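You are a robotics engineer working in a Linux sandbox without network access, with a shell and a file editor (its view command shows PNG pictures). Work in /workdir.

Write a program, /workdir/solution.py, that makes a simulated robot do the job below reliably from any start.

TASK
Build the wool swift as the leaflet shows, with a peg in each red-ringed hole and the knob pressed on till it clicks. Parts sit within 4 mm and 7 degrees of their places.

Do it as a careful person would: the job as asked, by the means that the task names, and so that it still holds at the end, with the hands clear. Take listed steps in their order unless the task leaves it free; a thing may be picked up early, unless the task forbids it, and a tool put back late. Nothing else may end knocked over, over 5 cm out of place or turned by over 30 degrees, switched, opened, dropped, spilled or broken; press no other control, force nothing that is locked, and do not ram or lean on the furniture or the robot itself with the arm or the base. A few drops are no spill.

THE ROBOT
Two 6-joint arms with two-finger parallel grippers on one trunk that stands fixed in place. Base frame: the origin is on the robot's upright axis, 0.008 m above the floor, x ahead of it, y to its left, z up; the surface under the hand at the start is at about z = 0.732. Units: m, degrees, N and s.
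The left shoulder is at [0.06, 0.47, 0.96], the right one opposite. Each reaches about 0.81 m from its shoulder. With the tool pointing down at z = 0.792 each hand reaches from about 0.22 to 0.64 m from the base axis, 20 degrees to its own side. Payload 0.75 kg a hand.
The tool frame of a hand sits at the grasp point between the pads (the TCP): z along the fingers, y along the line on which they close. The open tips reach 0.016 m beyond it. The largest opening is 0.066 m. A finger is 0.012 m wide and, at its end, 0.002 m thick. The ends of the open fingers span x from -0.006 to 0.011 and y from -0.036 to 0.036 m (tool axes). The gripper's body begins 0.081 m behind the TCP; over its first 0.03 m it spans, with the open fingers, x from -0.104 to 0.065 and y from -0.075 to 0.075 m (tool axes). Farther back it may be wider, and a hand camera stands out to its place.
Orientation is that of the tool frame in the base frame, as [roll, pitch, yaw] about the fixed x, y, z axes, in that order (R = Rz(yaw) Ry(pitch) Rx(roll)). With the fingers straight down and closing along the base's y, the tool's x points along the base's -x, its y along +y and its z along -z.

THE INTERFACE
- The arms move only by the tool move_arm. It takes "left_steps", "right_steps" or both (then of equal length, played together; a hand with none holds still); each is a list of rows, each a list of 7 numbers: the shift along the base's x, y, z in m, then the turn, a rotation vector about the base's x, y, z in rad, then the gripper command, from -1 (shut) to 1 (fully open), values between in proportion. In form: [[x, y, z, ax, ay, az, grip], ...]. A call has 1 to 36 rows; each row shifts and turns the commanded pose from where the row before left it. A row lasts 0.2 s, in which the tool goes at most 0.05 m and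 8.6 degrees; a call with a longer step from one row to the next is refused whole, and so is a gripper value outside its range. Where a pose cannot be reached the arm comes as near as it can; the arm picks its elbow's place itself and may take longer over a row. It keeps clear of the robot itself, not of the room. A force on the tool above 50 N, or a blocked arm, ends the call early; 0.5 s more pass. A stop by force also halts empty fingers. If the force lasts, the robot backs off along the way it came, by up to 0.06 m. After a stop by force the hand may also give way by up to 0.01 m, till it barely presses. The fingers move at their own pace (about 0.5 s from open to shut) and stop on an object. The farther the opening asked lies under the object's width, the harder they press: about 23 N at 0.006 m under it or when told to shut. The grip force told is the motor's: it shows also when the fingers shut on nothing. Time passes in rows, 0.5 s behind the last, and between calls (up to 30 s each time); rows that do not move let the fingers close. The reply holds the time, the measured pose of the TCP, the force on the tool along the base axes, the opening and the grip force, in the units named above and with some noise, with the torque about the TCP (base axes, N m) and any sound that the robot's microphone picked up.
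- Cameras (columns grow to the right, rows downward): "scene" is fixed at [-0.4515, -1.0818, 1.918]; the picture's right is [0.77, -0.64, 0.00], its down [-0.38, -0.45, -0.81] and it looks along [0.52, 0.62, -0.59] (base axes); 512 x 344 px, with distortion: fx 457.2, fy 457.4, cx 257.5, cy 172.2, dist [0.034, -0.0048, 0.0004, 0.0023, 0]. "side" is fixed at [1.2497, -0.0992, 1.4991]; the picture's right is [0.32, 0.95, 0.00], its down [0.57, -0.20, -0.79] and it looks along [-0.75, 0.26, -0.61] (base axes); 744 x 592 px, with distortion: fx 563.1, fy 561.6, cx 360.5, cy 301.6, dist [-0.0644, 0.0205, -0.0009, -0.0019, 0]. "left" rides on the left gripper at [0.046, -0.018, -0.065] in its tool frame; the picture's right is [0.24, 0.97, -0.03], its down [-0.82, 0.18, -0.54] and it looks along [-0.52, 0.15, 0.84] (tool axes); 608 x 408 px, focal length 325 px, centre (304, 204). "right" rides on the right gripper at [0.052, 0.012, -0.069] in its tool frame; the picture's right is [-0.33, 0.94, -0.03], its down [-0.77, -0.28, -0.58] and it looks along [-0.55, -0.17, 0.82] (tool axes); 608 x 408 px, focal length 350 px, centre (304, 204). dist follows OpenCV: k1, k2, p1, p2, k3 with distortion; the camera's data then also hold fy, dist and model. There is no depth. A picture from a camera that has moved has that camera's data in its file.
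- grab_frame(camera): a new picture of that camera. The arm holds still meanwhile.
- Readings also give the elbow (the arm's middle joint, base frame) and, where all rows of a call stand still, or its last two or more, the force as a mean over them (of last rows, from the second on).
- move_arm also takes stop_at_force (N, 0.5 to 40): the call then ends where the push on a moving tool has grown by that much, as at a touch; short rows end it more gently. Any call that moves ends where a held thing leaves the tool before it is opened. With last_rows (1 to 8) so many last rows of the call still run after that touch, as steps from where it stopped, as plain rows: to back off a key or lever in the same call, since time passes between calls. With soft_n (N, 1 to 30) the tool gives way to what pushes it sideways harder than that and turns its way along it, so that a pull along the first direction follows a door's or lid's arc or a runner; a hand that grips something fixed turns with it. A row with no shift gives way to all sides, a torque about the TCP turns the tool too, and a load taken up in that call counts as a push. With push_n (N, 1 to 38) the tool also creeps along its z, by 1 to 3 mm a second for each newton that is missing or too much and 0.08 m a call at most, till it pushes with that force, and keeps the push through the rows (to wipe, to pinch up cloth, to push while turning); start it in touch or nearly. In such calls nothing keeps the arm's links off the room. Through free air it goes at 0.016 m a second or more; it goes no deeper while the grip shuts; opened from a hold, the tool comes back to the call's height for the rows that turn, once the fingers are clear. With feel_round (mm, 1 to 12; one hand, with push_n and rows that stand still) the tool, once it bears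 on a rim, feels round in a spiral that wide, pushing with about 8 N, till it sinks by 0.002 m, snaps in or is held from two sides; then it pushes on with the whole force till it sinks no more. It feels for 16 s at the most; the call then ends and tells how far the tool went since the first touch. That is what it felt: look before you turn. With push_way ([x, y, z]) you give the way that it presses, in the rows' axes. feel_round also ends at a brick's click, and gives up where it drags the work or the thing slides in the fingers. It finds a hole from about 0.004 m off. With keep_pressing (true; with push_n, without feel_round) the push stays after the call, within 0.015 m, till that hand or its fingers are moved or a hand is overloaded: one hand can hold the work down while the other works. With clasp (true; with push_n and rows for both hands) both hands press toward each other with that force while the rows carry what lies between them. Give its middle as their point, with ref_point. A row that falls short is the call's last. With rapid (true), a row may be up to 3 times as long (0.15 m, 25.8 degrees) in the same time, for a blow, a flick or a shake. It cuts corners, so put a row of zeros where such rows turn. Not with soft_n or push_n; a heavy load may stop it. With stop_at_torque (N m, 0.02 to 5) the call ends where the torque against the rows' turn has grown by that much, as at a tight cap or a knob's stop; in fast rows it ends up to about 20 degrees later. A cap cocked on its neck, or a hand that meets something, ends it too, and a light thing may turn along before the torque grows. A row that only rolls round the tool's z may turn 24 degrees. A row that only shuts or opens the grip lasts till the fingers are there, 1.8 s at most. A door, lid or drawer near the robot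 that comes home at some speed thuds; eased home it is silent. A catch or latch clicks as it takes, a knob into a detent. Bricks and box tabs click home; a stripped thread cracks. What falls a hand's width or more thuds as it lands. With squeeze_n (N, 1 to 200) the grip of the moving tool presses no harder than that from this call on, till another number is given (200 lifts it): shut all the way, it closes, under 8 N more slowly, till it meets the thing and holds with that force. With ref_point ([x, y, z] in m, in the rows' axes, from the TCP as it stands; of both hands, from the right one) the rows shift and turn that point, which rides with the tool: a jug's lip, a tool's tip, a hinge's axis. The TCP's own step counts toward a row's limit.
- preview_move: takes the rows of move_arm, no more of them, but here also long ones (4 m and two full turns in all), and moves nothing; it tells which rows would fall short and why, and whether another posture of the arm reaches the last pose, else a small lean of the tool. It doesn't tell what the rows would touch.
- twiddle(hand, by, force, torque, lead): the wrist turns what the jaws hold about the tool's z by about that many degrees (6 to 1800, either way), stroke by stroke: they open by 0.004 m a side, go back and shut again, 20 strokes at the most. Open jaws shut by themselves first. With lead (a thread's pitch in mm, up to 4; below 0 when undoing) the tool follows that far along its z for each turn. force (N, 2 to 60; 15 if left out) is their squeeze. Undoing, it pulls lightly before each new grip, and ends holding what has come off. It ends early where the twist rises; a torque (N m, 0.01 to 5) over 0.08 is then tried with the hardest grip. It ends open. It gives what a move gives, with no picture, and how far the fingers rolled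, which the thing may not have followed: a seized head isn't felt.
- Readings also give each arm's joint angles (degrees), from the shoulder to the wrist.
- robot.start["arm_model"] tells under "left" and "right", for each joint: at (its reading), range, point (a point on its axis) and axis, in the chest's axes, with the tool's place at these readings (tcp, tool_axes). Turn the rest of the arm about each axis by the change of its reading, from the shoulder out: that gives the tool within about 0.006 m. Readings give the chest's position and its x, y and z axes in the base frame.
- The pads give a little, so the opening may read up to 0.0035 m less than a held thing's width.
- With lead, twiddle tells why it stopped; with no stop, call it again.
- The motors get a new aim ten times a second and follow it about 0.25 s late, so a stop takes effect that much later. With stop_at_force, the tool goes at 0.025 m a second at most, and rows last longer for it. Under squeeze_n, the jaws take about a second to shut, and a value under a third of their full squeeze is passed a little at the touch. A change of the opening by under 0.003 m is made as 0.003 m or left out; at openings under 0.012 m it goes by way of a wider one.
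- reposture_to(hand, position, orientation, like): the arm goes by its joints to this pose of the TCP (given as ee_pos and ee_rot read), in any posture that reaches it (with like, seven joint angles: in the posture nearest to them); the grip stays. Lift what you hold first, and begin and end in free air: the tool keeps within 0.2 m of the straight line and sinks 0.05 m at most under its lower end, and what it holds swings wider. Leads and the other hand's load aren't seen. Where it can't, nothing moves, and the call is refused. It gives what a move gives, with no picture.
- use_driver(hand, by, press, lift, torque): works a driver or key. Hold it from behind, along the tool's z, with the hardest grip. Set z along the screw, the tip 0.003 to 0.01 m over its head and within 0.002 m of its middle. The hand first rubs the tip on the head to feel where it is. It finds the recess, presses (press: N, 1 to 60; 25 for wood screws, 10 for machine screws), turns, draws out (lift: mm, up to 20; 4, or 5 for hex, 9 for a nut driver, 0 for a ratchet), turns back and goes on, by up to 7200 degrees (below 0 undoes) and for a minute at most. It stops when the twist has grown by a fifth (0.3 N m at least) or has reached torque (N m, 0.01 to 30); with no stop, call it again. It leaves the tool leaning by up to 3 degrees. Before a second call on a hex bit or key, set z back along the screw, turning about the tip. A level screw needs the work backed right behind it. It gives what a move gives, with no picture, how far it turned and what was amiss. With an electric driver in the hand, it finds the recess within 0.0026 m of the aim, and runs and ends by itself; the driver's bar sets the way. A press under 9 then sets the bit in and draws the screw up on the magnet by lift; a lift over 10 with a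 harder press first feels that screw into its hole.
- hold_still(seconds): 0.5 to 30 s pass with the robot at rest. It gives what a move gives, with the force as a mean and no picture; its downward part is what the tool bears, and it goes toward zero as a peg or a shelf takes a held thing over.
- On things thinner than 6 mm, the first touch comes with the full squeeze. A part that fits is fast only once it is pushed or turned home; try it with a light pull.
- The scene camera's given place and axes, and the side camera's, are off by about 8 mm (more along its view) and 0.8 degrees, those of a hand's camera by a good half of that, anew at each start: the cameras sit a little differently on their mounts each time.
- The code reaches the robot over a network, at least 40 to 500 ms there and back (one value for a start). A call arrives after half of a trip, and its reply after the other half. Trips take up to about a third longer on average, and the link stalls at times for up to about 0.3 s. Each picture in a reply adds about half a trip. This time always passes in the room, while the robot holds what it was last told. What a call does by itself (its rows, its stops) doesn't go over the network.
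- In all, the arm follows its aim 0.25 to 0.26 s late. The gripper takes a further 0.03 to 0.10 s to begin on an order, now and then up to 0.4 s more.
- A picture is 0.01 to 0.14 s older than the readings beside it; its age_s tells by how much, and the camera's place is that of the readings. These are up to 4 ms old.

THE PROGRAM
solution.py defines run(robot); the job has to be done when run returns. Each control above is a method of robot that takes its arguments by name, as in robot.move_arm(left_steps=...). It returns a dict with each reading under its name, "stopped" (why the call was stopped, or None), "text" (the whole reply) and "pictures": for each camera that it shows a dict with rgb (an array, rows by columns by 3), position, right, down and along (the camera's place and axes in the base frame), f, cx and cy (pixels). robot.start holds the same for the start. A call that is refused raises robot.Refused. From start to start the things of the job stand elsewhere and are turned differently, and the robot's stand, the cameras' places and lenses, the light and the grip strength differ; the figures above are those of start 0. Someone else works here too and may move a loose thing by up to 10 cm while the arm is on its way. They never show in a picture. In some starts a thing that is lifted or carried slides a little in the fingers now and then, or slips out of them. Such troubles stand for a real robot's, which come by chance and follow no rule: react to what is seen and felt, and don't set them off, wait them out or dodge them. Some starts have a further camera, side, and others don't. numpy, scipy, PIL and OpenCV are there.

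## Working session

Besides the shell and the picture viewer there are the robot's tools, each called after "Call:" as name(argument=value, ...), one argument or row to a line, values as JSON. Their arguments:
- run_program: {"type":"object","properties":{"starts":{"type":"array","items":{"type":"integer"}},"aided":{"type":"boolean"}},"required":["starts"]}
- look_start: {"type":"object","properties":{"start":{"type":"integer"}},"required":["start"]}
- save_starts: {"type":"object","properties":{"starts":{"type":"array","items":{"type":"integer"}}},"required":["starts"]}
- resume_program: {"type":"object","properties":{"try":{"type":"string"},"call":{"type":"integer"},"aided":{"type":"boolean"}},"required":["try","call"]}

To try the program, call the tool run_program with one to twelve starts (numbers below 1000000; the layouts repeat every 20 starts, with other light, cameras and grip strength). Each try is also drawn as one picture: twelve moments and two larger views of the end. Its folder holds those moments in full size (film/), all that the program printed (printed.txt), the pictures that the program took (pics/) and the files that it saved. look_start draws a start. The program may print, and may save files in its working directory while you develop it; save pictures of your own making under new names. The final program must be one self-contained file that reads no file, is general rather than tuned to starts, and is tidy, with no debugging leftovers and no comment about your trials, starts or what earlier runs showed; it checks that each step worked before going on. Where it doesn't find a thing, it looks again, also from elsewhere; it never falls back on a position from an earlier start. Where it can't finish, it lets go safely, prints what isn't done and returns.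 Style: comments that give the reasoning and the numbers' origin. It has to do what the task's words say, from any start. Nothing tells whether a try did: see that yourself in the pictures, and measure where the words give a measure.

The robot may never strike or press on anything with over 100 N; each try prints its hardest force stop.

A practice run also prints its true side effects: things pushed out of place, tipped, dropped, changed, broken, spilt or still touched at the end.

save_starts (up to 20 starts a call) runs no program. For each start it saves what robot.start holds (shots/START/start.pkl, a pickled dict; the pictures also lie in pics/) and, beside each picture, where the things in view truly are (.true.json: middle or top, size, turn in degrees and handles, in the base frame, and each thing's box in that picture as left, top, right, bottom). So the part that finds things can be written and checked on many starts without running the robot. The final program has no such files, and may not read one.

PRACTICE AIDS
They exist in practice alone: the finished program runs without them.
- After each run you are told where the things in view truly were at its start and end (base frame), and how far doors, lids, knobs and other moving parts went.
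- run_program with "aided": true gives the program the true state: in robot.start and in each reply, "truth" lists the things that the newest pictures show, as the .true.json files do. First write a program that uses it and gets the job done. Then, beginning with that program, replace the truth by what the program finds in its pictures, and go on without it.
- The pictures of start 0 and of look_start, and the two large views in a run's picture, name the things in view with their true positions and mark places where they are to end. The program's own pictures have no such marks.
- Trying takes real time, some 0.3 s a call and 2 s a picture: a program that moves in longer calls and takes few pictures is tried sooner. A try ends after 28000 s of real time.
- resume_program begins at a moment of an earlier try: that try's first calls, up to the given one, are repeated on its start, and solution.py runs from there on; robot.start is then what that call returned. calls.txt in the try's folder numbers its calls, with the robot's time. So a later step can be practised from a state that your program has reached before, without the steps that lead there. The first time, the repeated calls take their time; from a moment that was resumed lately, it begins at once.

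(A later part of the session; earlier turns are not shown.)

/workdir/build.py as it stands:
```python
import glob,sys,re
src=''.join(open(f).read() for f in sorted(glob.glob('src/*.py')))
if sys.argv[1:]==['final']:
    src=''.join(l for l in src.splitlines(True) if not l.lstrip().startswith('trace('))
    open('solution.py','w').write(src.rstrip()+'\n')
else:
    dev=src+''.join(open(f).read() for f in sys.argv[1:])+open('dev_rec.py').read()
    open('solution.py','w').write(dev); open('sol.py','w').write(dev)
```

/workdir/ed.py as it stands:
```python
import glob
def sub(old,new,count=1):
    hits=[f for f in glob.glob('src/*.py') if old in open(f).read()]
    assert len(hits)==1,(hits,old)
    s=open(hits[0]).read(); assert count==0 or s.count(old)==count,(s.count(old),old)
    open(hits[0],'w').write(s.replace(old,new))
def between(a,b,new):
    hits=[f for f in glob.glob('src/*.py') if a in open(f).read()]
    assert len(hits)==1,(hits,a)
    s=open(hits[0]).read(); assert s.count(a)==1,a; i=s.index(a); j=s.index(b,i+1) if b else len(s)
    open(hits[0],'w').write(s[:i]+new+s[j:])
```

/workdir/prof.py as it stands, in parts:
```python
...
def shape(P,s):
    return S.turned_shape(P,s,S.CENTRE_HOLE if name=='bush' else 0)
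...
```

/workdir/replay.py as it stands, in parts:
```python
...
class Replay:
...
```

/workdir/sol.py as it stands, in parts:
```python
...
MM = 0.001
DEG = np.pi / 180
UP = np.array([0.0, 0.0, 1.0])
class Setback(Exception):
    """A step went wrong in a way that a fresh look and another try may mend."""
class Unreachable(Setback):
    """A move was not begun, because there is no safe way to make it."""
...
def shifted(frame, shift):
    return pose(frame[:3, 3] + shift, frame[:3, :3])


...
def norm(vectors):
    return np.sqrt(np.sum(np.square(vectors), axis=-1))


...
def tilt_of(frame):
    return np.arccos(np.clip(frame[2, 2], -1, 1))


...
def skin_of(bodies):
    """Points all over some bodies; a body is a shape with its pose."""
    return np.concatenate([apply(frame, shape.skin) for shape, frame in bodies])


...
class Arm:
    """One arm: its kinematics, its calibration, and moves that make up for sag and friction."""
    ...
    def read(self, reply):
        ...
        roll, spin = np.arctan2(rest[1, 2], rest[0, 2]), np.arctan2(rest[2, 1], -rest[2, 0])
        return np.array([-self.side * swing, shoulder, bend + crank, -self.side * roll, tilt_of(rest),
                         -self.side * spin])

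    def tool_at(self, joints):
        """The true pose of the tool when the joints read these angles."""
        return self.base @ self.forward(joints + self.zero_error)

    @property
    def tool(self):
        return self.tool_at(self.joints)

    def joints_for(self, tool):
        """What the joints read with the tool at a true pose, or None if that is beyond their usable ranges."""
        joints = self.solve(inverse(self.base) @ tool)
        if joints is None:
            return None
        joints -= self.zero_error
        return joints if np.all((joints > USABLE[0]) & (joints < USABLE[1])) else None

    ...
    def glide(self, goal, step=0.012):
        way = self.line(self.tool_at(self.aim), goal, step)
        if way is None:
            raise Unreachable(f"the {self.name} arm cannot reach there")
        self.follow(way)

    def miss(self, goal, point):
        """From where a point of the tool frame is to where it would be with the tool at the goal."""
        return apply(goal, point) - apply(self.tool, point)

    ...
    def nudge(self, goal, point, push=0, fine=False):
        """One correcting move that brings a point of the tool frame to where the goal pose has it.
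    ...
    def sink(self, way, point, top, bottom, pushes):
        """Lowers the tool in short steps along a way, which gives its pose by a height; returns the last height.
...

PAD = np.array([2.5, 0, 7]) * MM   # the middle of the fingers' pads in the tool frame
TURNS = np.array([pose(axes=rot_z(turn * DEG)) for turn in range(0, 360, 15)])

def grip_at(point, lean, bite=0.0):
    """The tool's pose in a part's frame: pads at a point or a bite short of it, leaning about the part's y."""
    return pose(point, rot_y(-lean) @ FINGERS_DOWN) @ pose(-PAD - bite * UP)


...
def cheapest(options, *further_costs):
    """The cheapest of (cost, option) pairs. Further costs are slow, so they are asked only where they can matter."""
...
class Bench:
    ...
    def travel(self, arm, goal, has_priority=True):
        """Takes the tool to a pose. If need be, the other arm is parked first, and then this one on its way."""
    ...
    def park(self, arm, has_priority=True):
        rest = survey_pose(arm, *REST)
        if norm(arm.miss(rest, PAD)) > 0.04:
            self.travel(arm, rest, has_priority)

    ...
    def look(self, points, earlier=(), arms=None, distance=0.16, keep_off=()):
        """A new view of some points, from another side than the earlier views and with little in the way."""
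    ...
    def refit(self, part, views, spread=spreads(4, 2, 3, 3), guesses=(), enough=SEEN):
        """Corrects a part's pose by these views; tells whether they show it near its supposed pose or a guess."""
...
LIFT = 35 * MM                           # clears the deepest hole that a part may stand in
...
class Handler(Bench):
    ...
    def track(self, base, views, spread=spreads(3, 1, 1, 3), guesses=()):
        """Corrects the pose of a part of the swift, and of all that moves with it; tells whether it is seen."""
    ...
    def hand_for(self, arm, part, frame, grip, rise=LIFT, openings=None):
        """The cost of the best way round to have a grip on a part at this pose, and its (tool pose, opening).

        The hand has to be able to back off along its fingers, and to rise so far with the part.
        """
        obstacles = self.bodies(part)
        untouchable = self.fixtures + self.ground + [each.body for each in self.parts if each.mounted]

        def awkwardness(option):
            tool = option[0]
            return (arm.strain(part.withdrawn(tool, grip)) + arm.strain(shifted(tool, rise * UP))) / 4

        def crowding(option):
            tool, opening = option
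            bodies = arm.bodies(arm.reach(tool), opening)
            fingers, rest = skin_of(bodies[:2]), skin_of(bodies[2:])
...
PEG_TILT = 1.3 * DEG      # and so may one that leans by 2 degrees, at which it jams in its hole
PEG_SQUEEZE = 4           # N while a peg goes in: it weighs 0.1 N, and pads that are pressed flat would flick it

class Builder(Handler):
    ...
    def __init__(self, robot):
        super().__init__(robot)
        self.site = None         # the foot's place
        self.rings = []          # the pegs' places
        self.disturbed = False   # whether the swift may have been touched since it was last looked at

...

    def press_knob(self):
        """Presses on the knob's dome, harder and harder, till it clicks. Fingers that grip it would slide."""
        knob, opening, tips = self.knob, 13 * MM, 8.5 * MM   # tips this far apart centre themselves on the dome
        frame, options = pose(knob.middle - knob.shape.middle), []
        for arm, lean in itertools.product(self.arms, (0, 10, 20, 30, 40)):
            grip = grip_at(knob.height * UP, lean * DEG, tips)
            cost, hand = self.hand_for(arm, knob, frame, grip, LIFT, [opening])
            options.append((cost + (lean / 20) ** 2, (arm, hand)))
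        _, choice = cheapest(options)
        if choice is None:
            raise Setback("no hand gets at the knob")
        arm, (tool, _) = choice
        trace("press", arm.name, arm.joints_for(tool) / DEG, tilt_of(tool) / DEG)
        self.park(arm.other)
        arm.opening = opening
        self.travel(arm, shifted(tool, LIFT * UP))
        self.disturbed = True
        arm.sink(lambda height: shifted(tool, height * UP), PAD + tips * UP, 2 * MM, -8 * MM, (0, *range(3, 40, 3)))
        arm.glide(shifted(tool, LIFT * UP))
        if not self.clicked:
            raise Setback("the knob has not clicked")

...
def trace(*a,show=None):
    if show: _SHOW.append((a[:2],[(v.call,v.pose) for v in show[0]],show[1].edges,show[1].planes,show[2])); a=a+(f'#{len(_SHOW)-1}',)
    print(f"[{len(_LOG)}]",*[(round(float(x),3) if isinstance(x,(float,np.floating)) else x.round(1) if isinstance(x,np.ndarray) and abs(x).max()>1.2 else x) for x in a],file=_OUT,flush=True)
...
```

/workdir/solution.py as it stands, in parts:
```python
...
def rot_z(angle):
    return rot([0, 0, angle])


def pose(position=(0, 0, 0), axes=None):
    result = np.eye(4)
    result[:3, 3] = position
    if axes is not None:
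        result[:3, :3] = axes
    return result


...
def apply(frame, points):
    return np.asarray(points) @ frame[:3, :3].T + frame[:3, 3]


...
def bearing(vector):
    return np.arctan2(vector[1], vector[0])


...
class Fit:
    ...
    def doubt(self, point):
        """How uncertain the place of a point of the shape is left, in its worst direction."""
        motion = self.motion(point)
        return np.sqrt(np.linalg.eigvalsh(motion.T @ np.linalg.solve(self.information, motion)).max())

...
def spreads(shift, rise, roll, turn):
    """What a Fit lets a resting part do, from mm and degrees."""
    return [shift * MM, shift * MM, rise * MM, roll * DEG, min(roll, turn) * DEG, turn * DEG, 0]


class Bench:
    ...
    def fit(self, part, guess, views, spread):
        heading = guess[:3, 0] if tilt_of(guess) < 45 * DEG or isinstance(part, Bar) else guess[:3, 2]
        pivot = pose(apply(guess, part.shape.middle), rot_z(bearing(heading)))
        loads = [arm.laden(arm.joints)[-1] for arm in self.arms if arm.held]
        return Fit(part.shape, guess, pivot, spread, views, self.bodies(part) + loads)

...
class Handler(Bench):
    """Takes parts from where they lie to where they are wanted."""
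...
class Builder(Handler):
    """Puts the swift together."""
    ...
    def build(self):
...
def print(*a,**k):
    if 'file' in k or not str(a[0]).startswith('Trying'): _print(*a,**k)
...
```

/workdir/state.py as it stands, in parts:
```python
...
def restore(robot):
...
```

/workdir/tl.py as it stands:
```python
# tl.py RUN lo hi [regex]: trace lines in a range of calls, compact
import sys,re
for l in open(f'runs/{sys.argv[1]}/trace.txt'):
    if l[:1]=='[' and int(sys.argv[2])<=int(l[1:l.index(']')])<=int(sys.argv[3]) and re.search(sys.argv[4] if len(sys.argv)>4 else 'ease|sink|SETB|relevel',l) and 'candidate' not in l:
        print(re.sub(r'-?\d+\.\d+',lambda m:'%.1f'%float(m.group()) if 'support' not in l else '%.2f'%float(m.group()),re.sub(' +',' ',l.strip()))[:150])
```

```bash
cd /workdir && cat src/40_fit.py | sed -n 1,125p; cat replay.py | head -40; cat exp13.py; cat dev_rec.py | head -70
```

```text
# ---------------------------------------------------------------- fitting a shape to the edges in pictures

SWEEP = 32   # an edge is sought this many steps to either side of where it is expected


class Fit:
    """The pose near a guess at which a shape's edges lie best on those in some views.

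    The shape may shift along and turn about the axes of a pivot frame, and grow, by about the seven spreads.
    support is 0 where the edges agree only by chance and nears 1 where all are plain to see. The worst side counts
    most in it, which gives away a shape that merely nestles against something else's edge.
    """

    def __init__(self, shape, guess, pivot, spread, views, others=()):
        self.shape, self.views, self.others = shape, views, others
        self.pivot, self.offset, self.spread = pivot, inverse(pivot) @ guess, np.array(spread)
        self.state, self.information = np.zeros(7), np.eye(7)
        self.support = 0.0
        for search in (True, False, False):
            if not self.measure():
                break
            if search:
                self.search()
            self.refine()
        self.pose = self.pose_at(self.state * (np.arange(7) < 6))
        self.growth = 1 + self.state[6] * self.spread[6]

    def pose_at(self, state):
        change = state * self.spread
        return moved(self.pivot, change) @ self.offset @ np.diag([1 + change[6]] * 3 + [1])

    def motion(self, points):
        """How points of the shape move with each number of the state."""
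        now = apply(self.pose_at(self.state), points)
        return np.stack([apply(self.pose_at(self.state + d), points) - now for d in 0.01 * np.eye(7)]) / 0.01

    def doubt(self, point):
        """How uncertain the place of a point of the shape is left, in its worst direction."""
        motion = self.motion(point)
        return np.sqrt(np.linalg.eigvalsh(motion.T @ np.linalg.solve(self.information, motion)).max())

    def measure(self):
        """Finds the likeliest edges across every visible piece of the outline."""
        frame, rigid = self.pose_at(self.state), self.pose_at(self.state * (np.arange(7) < 6))
        slopes, profiles, sides = [], [], []
        for view in self.views:
            eye = apply(inverse(rigid), view.eye)
            middles, spans = self.shape.outline(eye)
            seen = view.shows(apply(frame, middles), self.others)
            seen[seen] = ~self.shape.hides(middles[seen] + unit(eye - middles[seen]) * 1.5 * MM, eye, -0.3 * MM)
            if not seen.any():
                continue
            points, spans = apply(frame, middles[seen]), spans[seen] @ frame[:3, :3].T
            pixels = view.project(points)
            along = view.project(points + spans / 2) - view.project(points - spans / 2)
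            across = unit(along) @ [[0, 1], [-1, 0]]
            # A step is what a pixel's blur and a quarter of a millimetre's error in the shape come to.
            step = np.hypot(0.7, 0.25 * MM * view.focal / norm(points - view.eye))[:, None]
            slopes.append(np.sum((view.project(points + 0.01 * self.motion(middles[seen])) - pixels) * across, 2).T
                          / 0.01 / step)
            outward = unit(np.cross(spans, points - view.eye))
            outward *= np.sign(np.sum(outward * (points - apply(frame, self.shape.middle)), 1, keepdims=True))
            sides.append(np.maximum(outward @ np.r_[spokes(8), [UP]].T, 0) ** 4)
            lines = pixels[:, None] + np.arange(-SWEEP - 2, SWEEP + 3)[:, None] * (across * step)[:, None]
            profiles.append(np.mean([sample(view.tones, lines + k * along[:, None], border=cv2.BORDER_REPLICATE)
                                     for k in np.linspace(-0.45, 0.45, 7)], 0))
        if sum(map(len, slopes)) < 12:
            self.support = 0.0
            return False
        self.origin, self.slopes, self.sides = self.state, np.concatenate(slopes), np.concatenate(sides)
        profiles = np.concatenate(profiles)
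        contrast = norm(profiles[:, 2:] - profiles[:, :-2])
        before, here, after = contrast[:, :-2], contrast[:, 1:-1], contrast[:, 2:]
        # An edge counts by how far it stands out from the felt's speckle or whatever else the line crosses.
        clutter = 2 * np.median(here, 1, keepdims=True) + 6
        strength = here ** 2 / (here ** 2 + clutter ** 2) * ((here > before) & (here >= after))
        best = np.argsort(-strength, 1)[:, :8]
        self.strengths = np.take_along_axis(strength, best, 1)
        self.places = best - SWEEP + np.take_along_axis(np.clip(vertex_offset(before, here, after), -1, 1), best, 1)
        return True

    def agreement(self, shifts, width, pieces=slice(None)):
        """How well each piece, shifted across by so many steps, lies on each of its edges."""
        return self.strengths[pieces] * np.exp(-0.5 * ((self.places[pieces] - shifts[..., None]) / width) ** 2)

    def search(self):
        """Tries a swarm of poses with a narrowing tolerance, since the nearest edge may be the wrong one."""
        random = np.random.default_rng(0)
        some = random.permutation(len(self.slopes))[:600]
        stiffness = self.slopes.T @ self.slopes / len(self.slopes)
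        swarm = random.normal(size=(1200, 7)) * random.uniform(0.2, 1.2, (1200, 1))
        for width in (5, 3.5, 2.5, 1.8, 1.3, 1.0):
            table = self.agreement(np.arange(-SWEEP - 8, SWEEP + 8.1, 0.5)[:, None], width, some).max(2)
            rows = np.clip(np.rint(2 * (swarm @ self.slopes[some].T + SWEEP + 8)), 0, len(table) - 1).astype(int)
            score = table[rows, np.arange(len(some))].mean(1) - 0.004 * np.sum(swarm ** 2, 1)
            leaders = swarm[np.argsort(-score)[:40]]
            scatter = np.linalg.cholesky(np.linalg.inv(stiffness * (3 / width) ** 2 + 4 * np.eye(7)))
            swarm = np.r_[leaders, np.repeat(leaders, 15, 0) + random.normal(size=(600, 7)) @ scatter.T]
        self.state = leaders[0]

    def refine(self):
        pieces = np.arange(len(self.slopes))
        for width in (2, 1.6, 1.3, 1.3, 1.3):
            shifts = self.slopes @ (self.state - self.origin)
            agreement = self.agreement(shifts, width)
            choice = agreement.argmax(1)
            weight = 0.3 * agreement[pieces, choice]   # neighbouring pieces err together, so each counts for less
            self.information = self.slopes.T @ (self.slopes * weight[:, None]) + np.eye(7)
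            pull = self.slopes.T @ (weight * (self.places[pieces, choice] - shifts))
            self.state = self.state + np.linalg.solve(self.information, pull - self.state)
        chance = self.agreement(np.arange(-SWEEP, SWEEP, 2.0)[:, None], width).max(2).mean(0)
        gain = (agreement.max(1) - chance) / (1 - chance)
        overall = gain.sum() / (len(gain) + 10)
        self.support = (overall + 2 * np.min((gain @ self.sides + 2 * overall) / (self.sides.sum(0) + 3))) / 3


def best_of(fits):
    return max(fits, key=lambda fit: fit.support, default=None)


import pickle,glob,cv2,numpy as np
class End(BaseException): pass
class Replay:
    class Refused(Exception): pass
    def __init__(s,d,stop=None):
        s.start,s.log=pickle.load(open(glob.glob(f'runs/{d}/log.pkl')[0],'rb')); s.i=0; s.stop=stop or len(s.log)
    def __getattr__(s,n):
        if n.startswith('__'): raise AttributeError(n)
        def g(**k):
            if s.i>=s.stop: raise End()
            m,_,r=s.log[s.i]
            if m!=n: print('replay diverged at',s.i,m,n); raise End()
            s.i+=1; r=dict(r); r['pictures']={a:{**p,'rgb':cv2.imdecode(p['rgb'],1)} for a,p in r['pictures'].items()}
            return r
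        return g
def views_of(S,d,stop=None,most=999):
    """all views of a run, without running its logic"""
    R=Replay(d,stop); arms={h:S.Arm(R,h) for h in('left','right')}; V=[]; arms['left'].other=arms['right']; arms['right'].other=arms['left']
    while R.i<R.stop and len(V)<most:
        n,k,r=R.log[R.i]
        if n=='grab_frame' and k['camera'] in arms:
            v=S.View(arms[k['camera']]); v.call=R.i; v.state={h:(a.joints.copy(),a.gap) for h,a in arms.items()}; v.truth=r.get('truth'); V.append(v)
        else:
            R.i+=1
            if 'left_ee_pos' in r:
                for a in arms.values(): a.read(r)
    return list(arms.values()),V
def calibrated(S,d,stop=None,most=999):
    import os
    arms,V=views_of(S,d,stop,most); f=glob.glob(f'runs/{d}')[0]+'/cal.pkl'
    if not os.path.exists(f):
        z,_=S.calibrate(arms,V[:28],0.75); pickle.dump((z,[a.errors for a in arms]),open(f,'wb'))
    z,c=pickle.load(open(f,'rb'))
    for a,x in zip(arms,c): a.set_errors(x)
    for v in V: v.place()
    return arms,V,z


def run(robot):
    B=restore(robot); B.take_stock=lambda:None; B.disturbed=True
    B.build(); B.leave()

# ---- development recorder
import pickle as _pickle, time as _time, traceback as _tb
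np.set_printoptions(suppress=True, linewidth=200, precision=3)
_LOG=[]
_SHOW=[]
_vi=View.__init__
def _vinit(s,arm): s.call=len(_LOG); _vi(s,arm)
View.__init__=_vinit
def trace(*a,show=None):
    if show: _SHOW.append((a[:2],[(v.call,v.pose) for v in show[0]],show[1].edges,show[1].planes,show[2])); a=a+(f'#{len(_SHOW)-1}',)
    print(f"[{len(_LOG)}]",*[(round(float(x),3) if isinstance(x,(float,np.floating)) else x.round(1) if isinstance(x,np.ndarray) and abs(x).max()>1.2 else x) for x in a],file=_OUT,flush=True)
import sys as _sys
_OUT=_sys.stdout
_T0=_time.time(); _LIMIT=globals().get('_LIMIT',4800); _CALLS=globals().get('_CALLS',1500); _print=print
def print(*a,**k):
    if 'file' in k or not str(a[0]).startswith('Trying'): _print(*a,**k)
class _Cut(Exception): pass
class _Rec:
    def __init__(s,r): s.r=r; s.start=r.start; s.Refused=r.Refused
    def __getattr__(s,n):
        f=getattr(s.r,n)
        def g(**k):
            if _time.time()-_T0>_LIMIT or len(_LOG)>_CALLS: raise _Cut()
            r=f(**k); c=dict(r)
            c['pictures']={a:{**p,'rgb':cv2.imencode('.png',np.asarray(p['rgb']))[1]} for a,p in r.get('pictures',{}).items()}
            _LOG.append(None); _pickle.dump((n,k,c),_TMP)
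            extra=[l for l in r['text'].split('\n') if not l.startswith(('t:','left_','right_','chest','left joints','right joints','taken'))]
            if extra or r.get('stopped'): trace('REPLY',n,r.get('stopped'),extra)
            return r
        return g
_run=run
def run(robot):
    global _OUT,_TMP
    _TMP=open('log.tmp','w+b')
    _OUT=open('trace.txt','w'); t=_time.time()
    try: _run(_Rec(robot))
    except Exception: trace(_tb.format_exc()); print(_tb.format_exc()[-100:])
    finally:
        trace('real time',_time.time()-t,'cpu',_time.process_time()); _pickle.dump(_SHOW,open('show.pkl','wb')); _TMP.seek(0); _pickle.dump((robot.start,[_pickle.load(_TMP) for _ in _LOG]),open('log.pkl','wb')); _TMP.truncate(0)
```

```bash
cd /workdir && export OMP_NUM_THREADS=1 && cat > ln.py <<'E'
# ln.py RUN STOP: lean of the spindle by vision against the truth, in the views of the peg phase
import sys,importlib.util,pickle,numpy as np
from replay import *
run,stop=sys.argv[1],int(sys.argv[2])
spec=importlib.util.spec_from_file_location('sol',f'runs/{run}/solution.py'); S=importlib.util.module_from_spec(spec); sys.modules['sol']=S; spec.loader.exec_module(S)
S._OUT=open('/dev/null','w'); R=Replay(run,stop); B=S.Builder(R); out=[]
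def note(tag,views):
    T=[x for i in range(R.i-30,R.i) for x in R.log[i][2].get('truth') or []]
    g=lambda m:[x for x in T if m in x['name']][-1]
    true=(np.array(g('knob')['centre'])-(np.add(g('swift foot')['centre'],g('cross foot')['centre']))/2)[:2]*1e3
    res=[]
    for rise in (0.01,1):
        fits=[B.fit(p,p.pose if p is B.knob else S.pose([*p.pose[:2,3],B.level],S.rot_z(S.bearing(p.pose[:3,0]))),views,S.spreads(3,rise,2 if p is B.knob else .3,2)) for p in (B.foot,B.cross_foot,B.knob)]
        k=S.apply(fits[2].pose,B.knob.shape.middle)
        res.append((sum(f.pose[:2,1]*(f.pose[:2,1]@(k-f.pose[:3,3])[:2]) for f in fits[:2])*1e3,[f.support for f in fits],fits[2].doubt(B.knob.shape.middle)*1e3,(k[2]-B.level)*1e3))
    out.append((tag,R.i,true,g('knob')['tilt'],res))
cl=S.Handler.check_load
def check_load(s,arm,seat,views):
    r=cl(s,arm,seat,views)
    if arm.held in s.pegs: note('load%d'%len(views),views)
    return r
S.Handler.check_load=check_load
try: B.build()
except End: pass
pickle.dump(out,open(f'v/ln_{run}.pkl','wb'))
np.set_printoptions(precision=1,suppress=True)
for o in out[::max(len(out)//14,1)]: print(o[0],o[1],o[2],o[3],'|',o[4][0][0],o[4][1][0],np.array(o[4][1][1]),'%.2f %.1f %.1f'%(o[4][1][2],o[4][0][3],o[4][1][3]))
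E
(python ln.py 037_start212 584 > v/s1.txt 2>&1 & python ln.py 037_start208 670 > v/s2.txt 2>&1; wait); cat v/s1.txt v/s2.txt | cut -c1-150
```

```text
load2 412 [-2.5 -2. ] 3 | [-1.5 -0.5] [-1.6 -0.9] [0.4 0.4 0.4] 1.67 72.7 72.5
load2 427 [-2.5 -2. ] 3 | [-1.4 -0.6] [-1.5 -1.1] [0.4 0.4 0.4] 1.66 72.7 72.5
load2 435 [-2.5 -2. ] 3 | [-1.3 -0.7] [-1.4 -1.2] [0.4 0.4 0.4] 1.66 72.7 72.5
load2 444 [-2.5 -1. ] 2 | [-1.4  0.2] [-1.5 -0.5] [0.4 0.4 0.4] 1.66 72.7 72.4
load2 454 [-2.5 -1. ] 2 | [-1.6  0.5] [-1.6 -0.1] [0.4 0.4 0.4] 1.66 72.7 72.3
load2 461 [-2.5 -1. ] 2 | [-1.5  0.6] [-1.7  0. ] [0.4 0.4 0.4] 1.66 72.7 72.3
load2 469 [-2.5 -1. ] 2 | [-1.5  0.5] [-1.6 -0.2] [0.4 0.4 0.4] 1.66 72.7 72.4
load2 535 [-2. -1.] 2 | [-2.7  0.6] [-2.6 -0. ] [0.4 0.5 0.4] 1.40 72.7 72.3
load2 539 [-2. -1.] 2 | [-2.7  0.6] [-2.4 -0.1] [0.3 0.4 0.5] 1.51 72.7 71.9
load2 549 [-1. -1.] 1 | [-2.1  0.8] [-1.9  0.3] [0.4 0.4 0.5] 1.52 72.7 71.9
load2 559 [-1. -1.] 1 | [-2.1  1. ] [-1.9  0.4] [0.4 0.4 0.5] 1.52 72.7 72.0
load2 565 [-5. -1.] 5 | [-5.4  0.4] [-5.1 -0.4] [0.4 0.4 0.5] 1.51 72.7 71.8
load2 571 [-5. -1.] 5 | [-5.5  0.3] [-4.8 -0.9] [0.3 0.4 0.5] 1.51 72.7 71.7
load2 577 [-5. -1.] 5 | [-5.3  0.4] [-4.9 -0.5] [0.4 0.4 0.5] 1.51 72.7 71.8
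load2 583 [-5. -1.] 5 | [-5.3  0.3] [-4.8 -0.6] [0.3 0.4 0.5] 1.51 72.7 71.8
load2 386 [-2.   3.5] 3 | [-0.9  4.2] [-1.   4.3] [0.4 0.3 0. ] 3.00 75.9 75.9
load2 393 [-2.   3.5] 3 | [-1.4  4.7] [-1.3  4.6] [0.4 0.3 0. ] 3.00 75.9 75.9
load2 396 [-2.   3.5] 3 | [-1.2  4.9] [-1.3  4.8] [0.4 0.3 0. ] 3.00 75.9 75.9
load2 399 [-2.   3.5] 3 | [-1.1  5. ] [-1.1  4.9] [0.4 0.3 0. ] 3.00 75.9 75.9
load2 402 [-2.   3.5] 3 | [-1.2  5. ] [-1.2  4.9] [0.4 0.3 0. ] 3.00 75.9 75.9
load2 406 [-2.   3.5] 3 | [-1.2  5.1] [-1.   4.9] [0.4 0.3 0. ] 3.00 75.9 75.9
load2 414 [-2.   3.5] 3 | [-1.1  5.1] [-1.   4.9] [0.4 0.2 0. ] 3.00 75.9 75.9
load2 418 [-2.   3.5] 3 | [-1.3  5. ] [-1.2  4.8] [0.4 0.3 0. ] 3.00 75.9 75.9
load2 422 [-2.   3.5] 3 | [-1.   5.2] [-0.9  5. ] [0.4 0.2 0. ] 3.00 75.9 75.9
load2 425 [-2.   3.5] 3 | [-1.2  4.8] [-1.1  4.7] [0.4 0.3 0. ] 3.00 75.9 75.9
load2 430 [-2.   3.5] 4 | [-1.  5.] [-0.9  4.8] [0.4 0.3 0. ] 3.00 75.9 75.9
load2 433 [-2.   3.5] 4 | [-1.   5.1] [-0.9  4.8] [0.4 0.3 0. ] 3.00 75.9 75.9
load2 437 [-2.   3.5] 4 | [-1.   5.1] [-1.  5.] [0.4 0.3 0. ] 3.00 75.9 75.9
load2 442 [-2.   3.5] 3 | [-1.3  4.7] [-1.2  4.6] [0.4 0.3 0. ] 3.00 75.9 75.9
load2 465 [-2.   2.5] 3 | [-1.3  4.3] [-1.3  4.3] [0.5 0.4 0. ] 3.00 75.9 75.9
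load2 510 [-1.   2.5] 2 | [-1.   3.8] [-1.   3.7] [0.6 0.5 0.5] 0.94 75.9 75.9
load2 512 [-1.   2.5] 2 | [-1.1  3.9] [-1.1  3.8] [0.6 0.5 0.5] 0.89 75.9 75.9
load2 515 [-1.   2.5] 2 | [-1.2  3.9] [-1.2  3.8] [0.6 0.5 0.5] 0.81 75.9 75.9
load2 518 [-1.   2.5] 2 | [-1.   3.7] [-1.1  3.3] [0.6 0.5 0.5] 0.80 75.9 75.5
load2 543 [-1.   2.5] 2 | [-0.7  3.5] [-0.8  3.3] [0.5 0.4 0.5] 1.38 75.9 75.8
load2 596 [-1.   2.5] 2 | [-0.7  3.3] [-0.7  3.2] [0.3 0.3 0.5] 1.41 75.9 75.8
load2 598 [-1.   2.5] 2 | [-0.7  3.3] [-0.6  3.2] [0.3 0.3 0.5] 1.41 75.9 75.8
load2 601 [-1.   2.5] 2 | [-0.7  3.2] [-0.7  3.1] [0.3 0.3 0.4] 1.41 75.9 75.8
load2 625 [-1.   2.5] 2 | [-2.3  3.5] [-1.3  2.3] [0.  0.5 0.5] 0.28 75.9 74.6
load2 662 [-1.   2.5] 2 | [-1.7  4.4] [-1.7  4.4] [0. 0. 0.] 3.00 75.9 75.9
load2 664 [-1.   2.5] 2 | [-1.7  4.4] [-1.7  4.4] [0. 0. 0.] 3.00 75.9 75.9
```

```bash
cd /workdir && export OMP_NUM_THREADS=1 && python - <<'E'
from ed import *
between("    def press_knob(self):","    @property\n    def clicked",'''    def touch_knob(self, pushes):
        """Sets two fingertips on the knob's dome and pushes with these forces in turn; returns the arm and its aim."""
        knob, opening = self.knob, 13 * MM   # tips this far apart centre themselves on the dome
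        frame, options = pose(knob.middle - knob.shape.middle), []
        for arm, lean in itertools.product(self.arms, (0, 10, 20, 30, 40)):
            grip = grip_at(knob.height * UP, lean * DEG, norm(TIPS - PAD))
            cost, hand = self.hand_for(arm, knob, frame, grip, LIFT, [opening])
            options.append((cost + (lean / 20) ** 2, (arm, hand)))
        _, choice = cheapest(options)
        if choice is None:
            raise Unreachable("no hand gets at the knob")
        arm, (tool, _) = choice
        trace("press", arm.name, arm.joints_for(tool) / DEG, tilt_of(tool) / DEG)
        self.park(arm.other)
        arm.opening = opening
        self.travel(arm, shifted(tool, LIFT * UP))
        self.disturbed = True
        arm.sink(lambda height: shifted(tool, height * UP), TIPS, 2 * MM, -8 * MM, pushes)
        return arm, tool

    def press_knob(self):
        """Presses on the knob, harder and harder, till it clicks. Fingers that grip it would slide."""
        arm, tool = self.touch_knob(range(0, 40, 3))
        arm.glide(shifted(tool, LIFT * UP))
        if not self.clicked:
            raise Setback("the knob has not clicked")

    def spindle_lean(self):
        """Looks how far the knob stands beside the crossing of the feet, in plan."""
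        feet, views = (self.foot, self.cross_foot), []
        for _ in range(3):
            views.append(self.look(skin_of([self.bush.body, self.knob.body]), views, distance=0.2))
        if not all([self.refit(part, views, spreads(3, 1, 1, 2)) for part in (*feet, self.knob)]):
            raise Setback("the swift cannot be made out")
        self.track(self.dark_arm, views)
        sides = np.array([foot.pose[:3, 1] * [1, 1, 0] for foot in feet])
        return [side @ (self.knob.middle - foot.middle) for side, foot in zip(sides, feet)] @ sides

    def right_spindle(self):
        """Draws the knob over the middle of the feet, with two fingertips resting on it.

        The spindle has 5 degrees of play in the feet. Once it leans by 3, pegs are apt to rattle out.
        """
        self.lean = self.spindle_lean()
        trace("lean", self.lean / MM)
        for _ in range(3):
            if norm(self.lean) < LEAN:
                break
            arm, tool = self.touch_knob((0, 0, 2))
            tool = shifted(tool, -1.2 * self.lean)   # its top is a fifth farther from the feet than its middle
            for _ in range(8):
                arm.nudge(shifted(tool, -arm.miss(tool, TIPS) * UP), TIPS, push=2)
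                trace("   drag", arm.miss(tool, TIPS) / MM)
                if norm(arm.miss(tool, TIPS)[:2]) < 0.6 * MM:
                    break
            arm.glide(shifted(tool, LIFT * UP), 6 * MM)
            self.lean = self.spindle_lean()
            trace("lean", self.lean / MM)

''')
sub("""PAD = np.array([2.5, 0, 7]) * MM   # the middle of the fingers' pads in the tool frame
""","""PAD, TIPS = np.array([[2.5, 0, 7], [2.5, 0, 15.5]]) * MM   # midway between the fingers' pads and tips, tool frame
""")
sub("""        untouchable = self.fixtures + self.ground + [each.body for each in self.parts if each.mounted]
""","""        untouchable = self.fixtures + self.ground + [it.body for it in self.parts if it.mounted and it is not part]
""")
sub("""PEG_SQUEEZE = 4 ""","""LEAN = 1.3 * MM           # by this the knob may stand off the middle; a degree of the spindle is 1.05 mm
PEG_SQUEEZE = 4 """)
sub("""        self.disturbed = False   # whether""","""        self.lean = np.zeros(3)  # how far the knob stands off the middle of the feet
        self.disturbed = False   # whether""")
E
grep -e REPLY runs/037_start208/trace.txt | cut -c1-80; python tl.py 037_start208 350 366 . | cut -c1-90 | head
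```

```text
[361] REPLY move_arm None ['heard: snap']
[352] refit dark arm support 0.55 moved [0.03 0.02 0.15] tilt 0.49 doubt 0.15 #74
[352] refit knob support 0.69 moved [-0.30 1.90 0.30] tilt 1.94 doubt 0.24 #75
[352] seated? knob [-0.2 1.5 0.3] tilt 1.9 turn 0.1
[352] press right [47.9 45.7 58.1 1.3 64.8 5.1] 170.0
[353] move miss [ 3.7 -1.6 -0.6]
[354] move miss [ 0.1 -0.1 -2.4]
[357] sink 0 2.9 [ 0.2 -0.3] [0.7, 0.0, 3.3]
[358] sink 0 -0.3 [ 0.3 -0.1] [-1.7, -2.2, 2.8]
[359] sink 0 -0.3 [-0.2 -0.7 ] [0.7, 0.1, 6.0]
[360] sink 3 -0.8 [-0.5 -0.3] [4.1, 4.1, 3.5]
```

```bash
cd /workdir && export OMP_NUM_THREADS=1 && python state.py 037_start208 362 | tail -1; sed -n '360,364p' runs/037_start208/calls.txt | cut -c1-100; cat > exp15.py <<'E'


def run(robot):
    B=restore(robot); B.knob.mounted=True
    sl=B.spindle_lean; target=np.zeros(3)
    def lean():
        l=sl(); T={x['name']:x for x in robot.grab_frame(camera='scene')['truth']}
        true=(np.array(T['red knob']['centre'])-np.add(T['swift foot']['centre'],T['cross foot']['centre'])/2)[:2]*1e3
        print((l[:2]/MM).round(1),true.round(1),T['red knob']['tilt'],end='; '); return l-target
    B.spindle_lean=lean
    for t in ((0,0),(3,0),(0,0),(-2,-2.5),(0,0)):
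        target=np.r_[t,0]*MM; print('\ntarget',t,end=': '); B.right_spindle()
E
python build.py st_037_start208_362.py exp15.py
```

```text
replayed to 362
360 605.3 s move_arm
361 606.3 s move_arm
362 607.9 s move_arm
363 612.2 s move_arm
364 614.1 s move_arm
```

Call:
resume_program(
  try="037_start208",
  call=362,
  aided=true,
)

```text
start 208: the program ran to its end; ended at 1054 s after 278 calls; force stops 0; side effects: none; picture: runs/038_start208/film.png
truly, at the start (base frame, m): swift foot middle [0.478, -0.116, 0.766], turned -142.0 degrees; cross foot middle [0.521, 0.15, 0.766], turned -172.0 degrees; steel spindle middle [0.434, -0.296, 0.789], turned 9.0 degrees; nylon bush middle [0.517, -0.262, 0.762], turned 125.0 degrees; swift arm middle [0.537, 0.334, 0.764], turned -4.0 degrees; swift arm middle [0.536, 0.219, 0.764], turned -178.0 degrees; skein peg middle [0.552, -0.354, 0.81], turned 116.0 degrees; skein peg middle [0.632, -0.358, 0.81], turned -31.0 degrees; skein peg middle [0.549, -0.423, 0.81], turned -108.0 degrees; skein peg middle [0.628, -0.428, 0.81], turned -153.0 degrees; red knob middle [0.494, -0.483, 0.767], turned -65.0 degrees; green work board middle [0.522, -0.072, 0.76], turned -93.0 degrees; right trainer middle [0.749, 0.725, 0.789], turned -5.0 degrees
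truly, at the end (base frame, m): swift foot middle [0.455, -0.038, 0.766], turned -130.0 degrees; cross foot middle [0.455, -0.037, 0.766], turned 140.0 degrees; steel spindle middle [0.455, -0.037, 0.793], turned 78.0 degrees; nylon bush middle [0.455, -0.038, 0.786], turned -171.0 degrees; swift arm middle [0.455, -0.038, 0.804], turned -91.0 degrees; swift arm middle [0.455, -0.038, 0.804], turned 179.0 degrees; skein peg middle [0.552, -0.354, 0.81], turned 116.0 degrees; skein peg middle [0.632, -0.358, 0.81], turned -31.0 degrees; skein peg middle [0.549, -0.423, 0.81], turned -108.0 degrees; skein peg middle [0.628, -0.428, 0.81], turned -153.0 degrees; red knob middle [0.455, -0.038, 0.829], turned -29.0 degrees; green work board middle [0.522, -0.072, 0.76], turned -93.0 degrees

target (0, 0): [-2.2  3.1] [-2.   3.5] 3; [-1.9  1.7] [-2.   1.5] 2; [-1.6  2. ] [-2.   1.5] 2; [-0.8  0.4] [-1.   0.5] 0; 
target (3, 0): [-0.6  0.5] [-1.   0.5] 0; [3.1 0.8] [4.  0.5] 3; 
target (0, 0): [3.4 1. ] [4.  0.5] 3; [-0.1  0. ] [0.  0.5] 0; 
target (-2, -2.5): [-0.2  0.2] [0.  0.5] 0; [-0.   0.2] [0.  0.5] 0; [-0.2  0.2] [0.  0.5] 0; [-0.3 -0.5] [ 0.  -0.5] 1; 
target (0, 0): [-0.1 -0.7] [ 0.  -0.5] 1;
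```

```bash
cd /workdir && python tl.py 038_start208 0 300 'lean|drag|sink|press' | sed -e 's/\] \[-\?[0-9.]*,.*/]/' -e 's/^\[[0-9]*\] //' -e 's/sink /s/' -e 's/drag /d/' | tr '\n' ' ' | sed 's/press/\npress/g' | cut -c1-520
```

```text
lean [-2.2 3.1 0. ] 
press right [47.8 45.6 58.4 1.3 64.6 5. ] 170.0 s0 14.3 [ -3.1 -10.2] s0 32.1 [ -3.7 -11.6] s0 32.6 [ -3.6 -10.3] s2 27.7 [-1.5 -8.3] s0 31.5 [-2.7 -8.7] s0 31.5 [-2.7 -8.8] s2 30.2 [-1.8 -8.3] d[ -3.2 -13.4 -32.9] d[ -2.3 -10.8 -22.4] d[ -3.9 -11.8 -26.3] d[ -6.2 -13.1 -35.2] d[ -2.6 -9.4 -33.6] d[ -1.8 -7.5 -25.3] d[ -1.4 -7.1 -19.4] d[ -0.8 -6.2 -11.3] lean [-1.9 1.7 0. ] 
press right [47.7 45.3 58.9 1.3 64.3 4.9] 170.0 s0 4.5 [0.9 2.3] s0 4.5 [0.4 0.8] s2 4.5 [0.5 0.5] d[ 1.8 0.1 -3.4] d[ 1.4 0.4 -3.4] d[ 1.4 0.4 -3.4] d[ 1.2 0.5 -2.1] d[ 0.8 0.5 -1.6] d[ 0.5 0.3 -0.4] lean [-1.6 2. 0. ] 
press right [47.7 45.4 58.7 1.3 64.4 4.9] 170.0 s0 4.1 [-1.0 -0.5] s0 2.8 [-0.8 -0.5] s0 0.4 [-0.1 -0.1] s0 -0.3 [-0.3 -0.4] s0 -0.9 [-1.0 -1.0] s0 -1.0 [-0.7 -0.6] s2 -1.0 [-0.6 -0.6] d[ 0.8 -2.1 1. ] d[ 0.9 -1.8 0.9] d[ 1.2 -0.6 0.8] d[ 0.9 -0.2 0.8] d[ 0.4 -0.3 0.7] lean [-0.8 0.4 0. ] lean [-3.6 0.5 0. ] 
press right [47.5 45.3 59. 1.3 64.2 4.7] 170.0 s0 5.7 [-0.9 -0.7] s0 1.4 [-0.1 0.3] s0 -0.6 [0.5 0.6] s0 -0.5 [-0.8 -0.9] s0 -0.7 [-1.4 -1.3] s2 -0.9 [-0.2 -0.4] d[ 3.6 -0.6 0.6] d[ 1.8 -1.9 0.4] d[ 0.8 -1.0 0.6 ] d[ 0.7 -0.9 0.6 ] d[ 0.6 -0.8 0.6] d[ 0.1 -0.6 0.5] lean [0.1 0.8 0. ] lean [3.4 1. 0. ] 
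press right [47.2 46.1 57.5 1.4 65. 4.4] 170.0 s0 3.4 [-0.3 -0.3] s0 1.9 [-0.4 -0.2] s0 -0.5 [-0.6 -0.3] s0 -0.5 [-1.1 -0.7] s0 -0.6 [-0.9 -0.6] s2 -0.7 [-0.7 -0.4] d[-3.1 -1.3 0.5] d[-2.2 -0.2 0.6] d[-1.2 0.4 0.8] d[-0.7 -0.1 0.8] d[-0.1 0.0 0.6 ] lean [-0.1 0.0 0. ] lean [1.8 2.7 0. ] 
press right [47.5 45.4 58.8 1.3 64.4 4.6] 170.0 s0 5.2 [-0.4 1.2] s0 1.7 [0.1 1.1] s0 -0.9 [0.5 0.2] s0 -1.1 [ 0.2 -0.2 ] s0 -1.2 [-0.7 -0.8] s2 -1.1 [-0.7 -0.8] d[-1.3 -2.4 0.8] d[-0.5 -1.8 0.9] d[ 0.2 -0.3 0.9] lean [2. 2.7 0. ] 
press right [47.5 45.4 58.8 1.3 64.4 4.6] 170.0 s0 4.0 [0.3 0.3] s0 2.6 [0.2 0.3 ] s0 2.5 [0.2 0.3] s0 -0.6 [0.3 0.7] s0 -0.6 [-0.7 -0.5] s0 -0.6 [-1.6 -1.4] s2 -0.9 [0.3 0.6] d[-1.4 -2.1 0.5] d[-0.3 -1.0 0.8] d[1.0 0.4 0.9] d[1.1 0.5 1.0] d[1.1 0.5 1.0] d[0.7 0.2 0.9] d[-0.3 0.1 1.0] lean [1.8 2.7 0. ] 
press right [47.4 45.4 58.8 1.4 64.3 4.6] 170.0 s0 4.7 [ 0.6 -0.0] s0 2.1 [ 0.4 -0.1 ] s0 -0.8 [0.8 0.9] s0 -1.0 [0.4 0.4] s0 -1.0 [-1.1 -0.8] s2 -1.0 [-1.1 -0.7] d[-1.4 -1.4 0.9] d[-0.7 -0.2 0.8] d[-0.6 -0.1 0.8] d[-0.6 -0.1 0.8] d[-0.5 -0.1 0.8] lean [1.7 2. 0. ] lean [-0.1 -0.7 0. ] 
```

```bash
cd /workdir && export OMP_NUM_THREADS=1 && python - <<'E'
s=open('state.py').read()
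s=s.replace("try: B.build()\nexcept End: pass\n","""import copy
_p=S.Arm.play; SN={}
def play(a,rows):
    _p(a,rows); SN[a]=copy.deepcopy({k:getattr(a,k) for k in('aim','command','trim','heading','opening','squeeze')}); SN[a]['held']=a.held
S.Arm.play=play
try: B.build()
except End: pass
for a,d in SN.items(): a.__dict__.update(d)
""")
open('state.py','w').write(s)
from ed import *
sub("self.touch_knob((0, 0, 2))","self.touch_knob((0, 0, 3, 5))")
sub("TIPS, push=2)","TIPS, push=5)")
E
sed -i 's/((0,0),(3,0),(0,0),(-2,-2.5),(0,0))/((0,0),(-2,-2.5),(0,0),(2,2.5),(0,0),(2.5,-2),(0,0))/' exp15.py; python state.py 037_start208 362 | tail -1; python build.py st_037_start208_362.py exp15.py
```

```text
replayed to 362
```

Call:
resume_program(
  try="037_start208",
  call=362,
  aided=true,
)

```text
start 208: the program ran to its end; ended at 1131 s after 323 calls; force stops 0; side effects: none; picture: runs/039_start208/film.png
truly, at the start (base frame, m): swift foot middle [0.478, -0.116, 0.766], turned -142.0 degrees; cross foot middle [0.521, 0.15, 0.766], turned -172.0 degrees; steel spindle middle [0.434, -0.296, 0.789], turned 9.0 degrees; nylon bush middle [0.517, -0.262, 0.762], turned 125.0 degrees; swift arm middle [0.537, 0.334, 0.764], turned -4.0 degrees; swift arm middle [0.536, 0.219, 0.764], turned -178.0 degrees; skein peg middle [0.552, -0.354, 0.81], turned 116.0 degrees; skein peg middle [0.632, -0.358, 0.81], turned -31.0 degrees; skein peg middle [0.549, -0.423, 0.81], turned -108.0 degrees; skein peg middle [0.628, -0.428, 0.81], turned -153.0 degrees; red knob middle [0.494, -0.483, 0.767], turned -65.0 degrees; green work board middle [0.522, -0.072, 0.76], turned -93.0 degrees; right trainer middle [0.749, 0.725, 0.789], turned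 -5.0 degrees
truly, at the end (base frame, m): swift foot middle [0.455, -0.037, 0.766], turned -130.0 degrees; cross foot middle [0.455, -0.037, 0.766], turned 140.0 degrees; nylon bush middle [0.456, -0.038, 0.786], turned -169.0 degrees; swift arm middle [0.456, -0.038, 0.804], turned -89.0 degrees; swift arm middle [0.455, -0.038, 0.804], turned -179.0 degrees; skein peg middle [0.552, -0.354, 0.81], turned 116.0 degrees; skein peg middle [0.632, -0.358, 0.81], turned -31.0 degrees; skein peg middle [0.549, -0.423, 0.81], turned -108.0 degrees; skein peg middle [0.628, -0.428, 0.81], turned -153.0 degrees; red knob middle [0.455, -0.037, 0.829], turned -26.0 degrees; green work board middle [0.523, -0.072, 0.76], turned -93.0 degrees; yellow long-sleeved top middle [0.809, -0.264, 0.773], its own corners (two of the hem, then the upper outer ends) [[0.77, -0.342, 0.746], [0.735, -0.199, 0.748], [0.808, -0.168, 0.754], [0.83, -0.261, 0.748]], the middle of its top edge [0.85, -0.239, 0.768], 17% lying open; green shorts middle [0.831, 0.032, 0.776], its own corners (two of the hem, then the upper outer ends) [[0.877, -0.01, 0.745], [0.863, 0.101, 0.745], [0.887, 0.116, 0.77], [0.919, -0.015, 0.749]], the middle of its top edge [0.844, 0.117, 0.789], 20% lying open

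target (0, 0): [-2.3  3.3] [-2.   3.5] 3; [-0.4  0.3] [0.  0.5] 0; 
target (-2, -2.5): [-0.2  0.4] [0.  0.5] 0; [-1.6 -0.8] [-2.  -1.5] 2; [-1.5 -0.5] [-2.  -0.5] 2; [-1.  -0.7] [-1.  -1.5] 1; 
target (0, 0): [-0.9 -1. ] [-1.  -1.5] 1; [0.1 0.1] [ 0.  -0.5] 0; 
target (2, 2.5): [-0.   0.4] [ 0.  -0.5] 0; [0.6 0.5] [1.  0.5] 1; [1.6 1.6] [2.  1.5] 2; 
target (0, 0): [1.5 1.8] [2.  1.5] 2; [0.  0.2] [0.  0.5] 0; 
target (2.5, -2): [0.1 0. ] [0.  0.5] 0; [ 1.8 -1.6] [ 2. -1.] 2; 
target (0, 0): [ 2.2 -1.5] [ 2. -1.] 2; [0.1 0.1] [0. 0.] 0;
```

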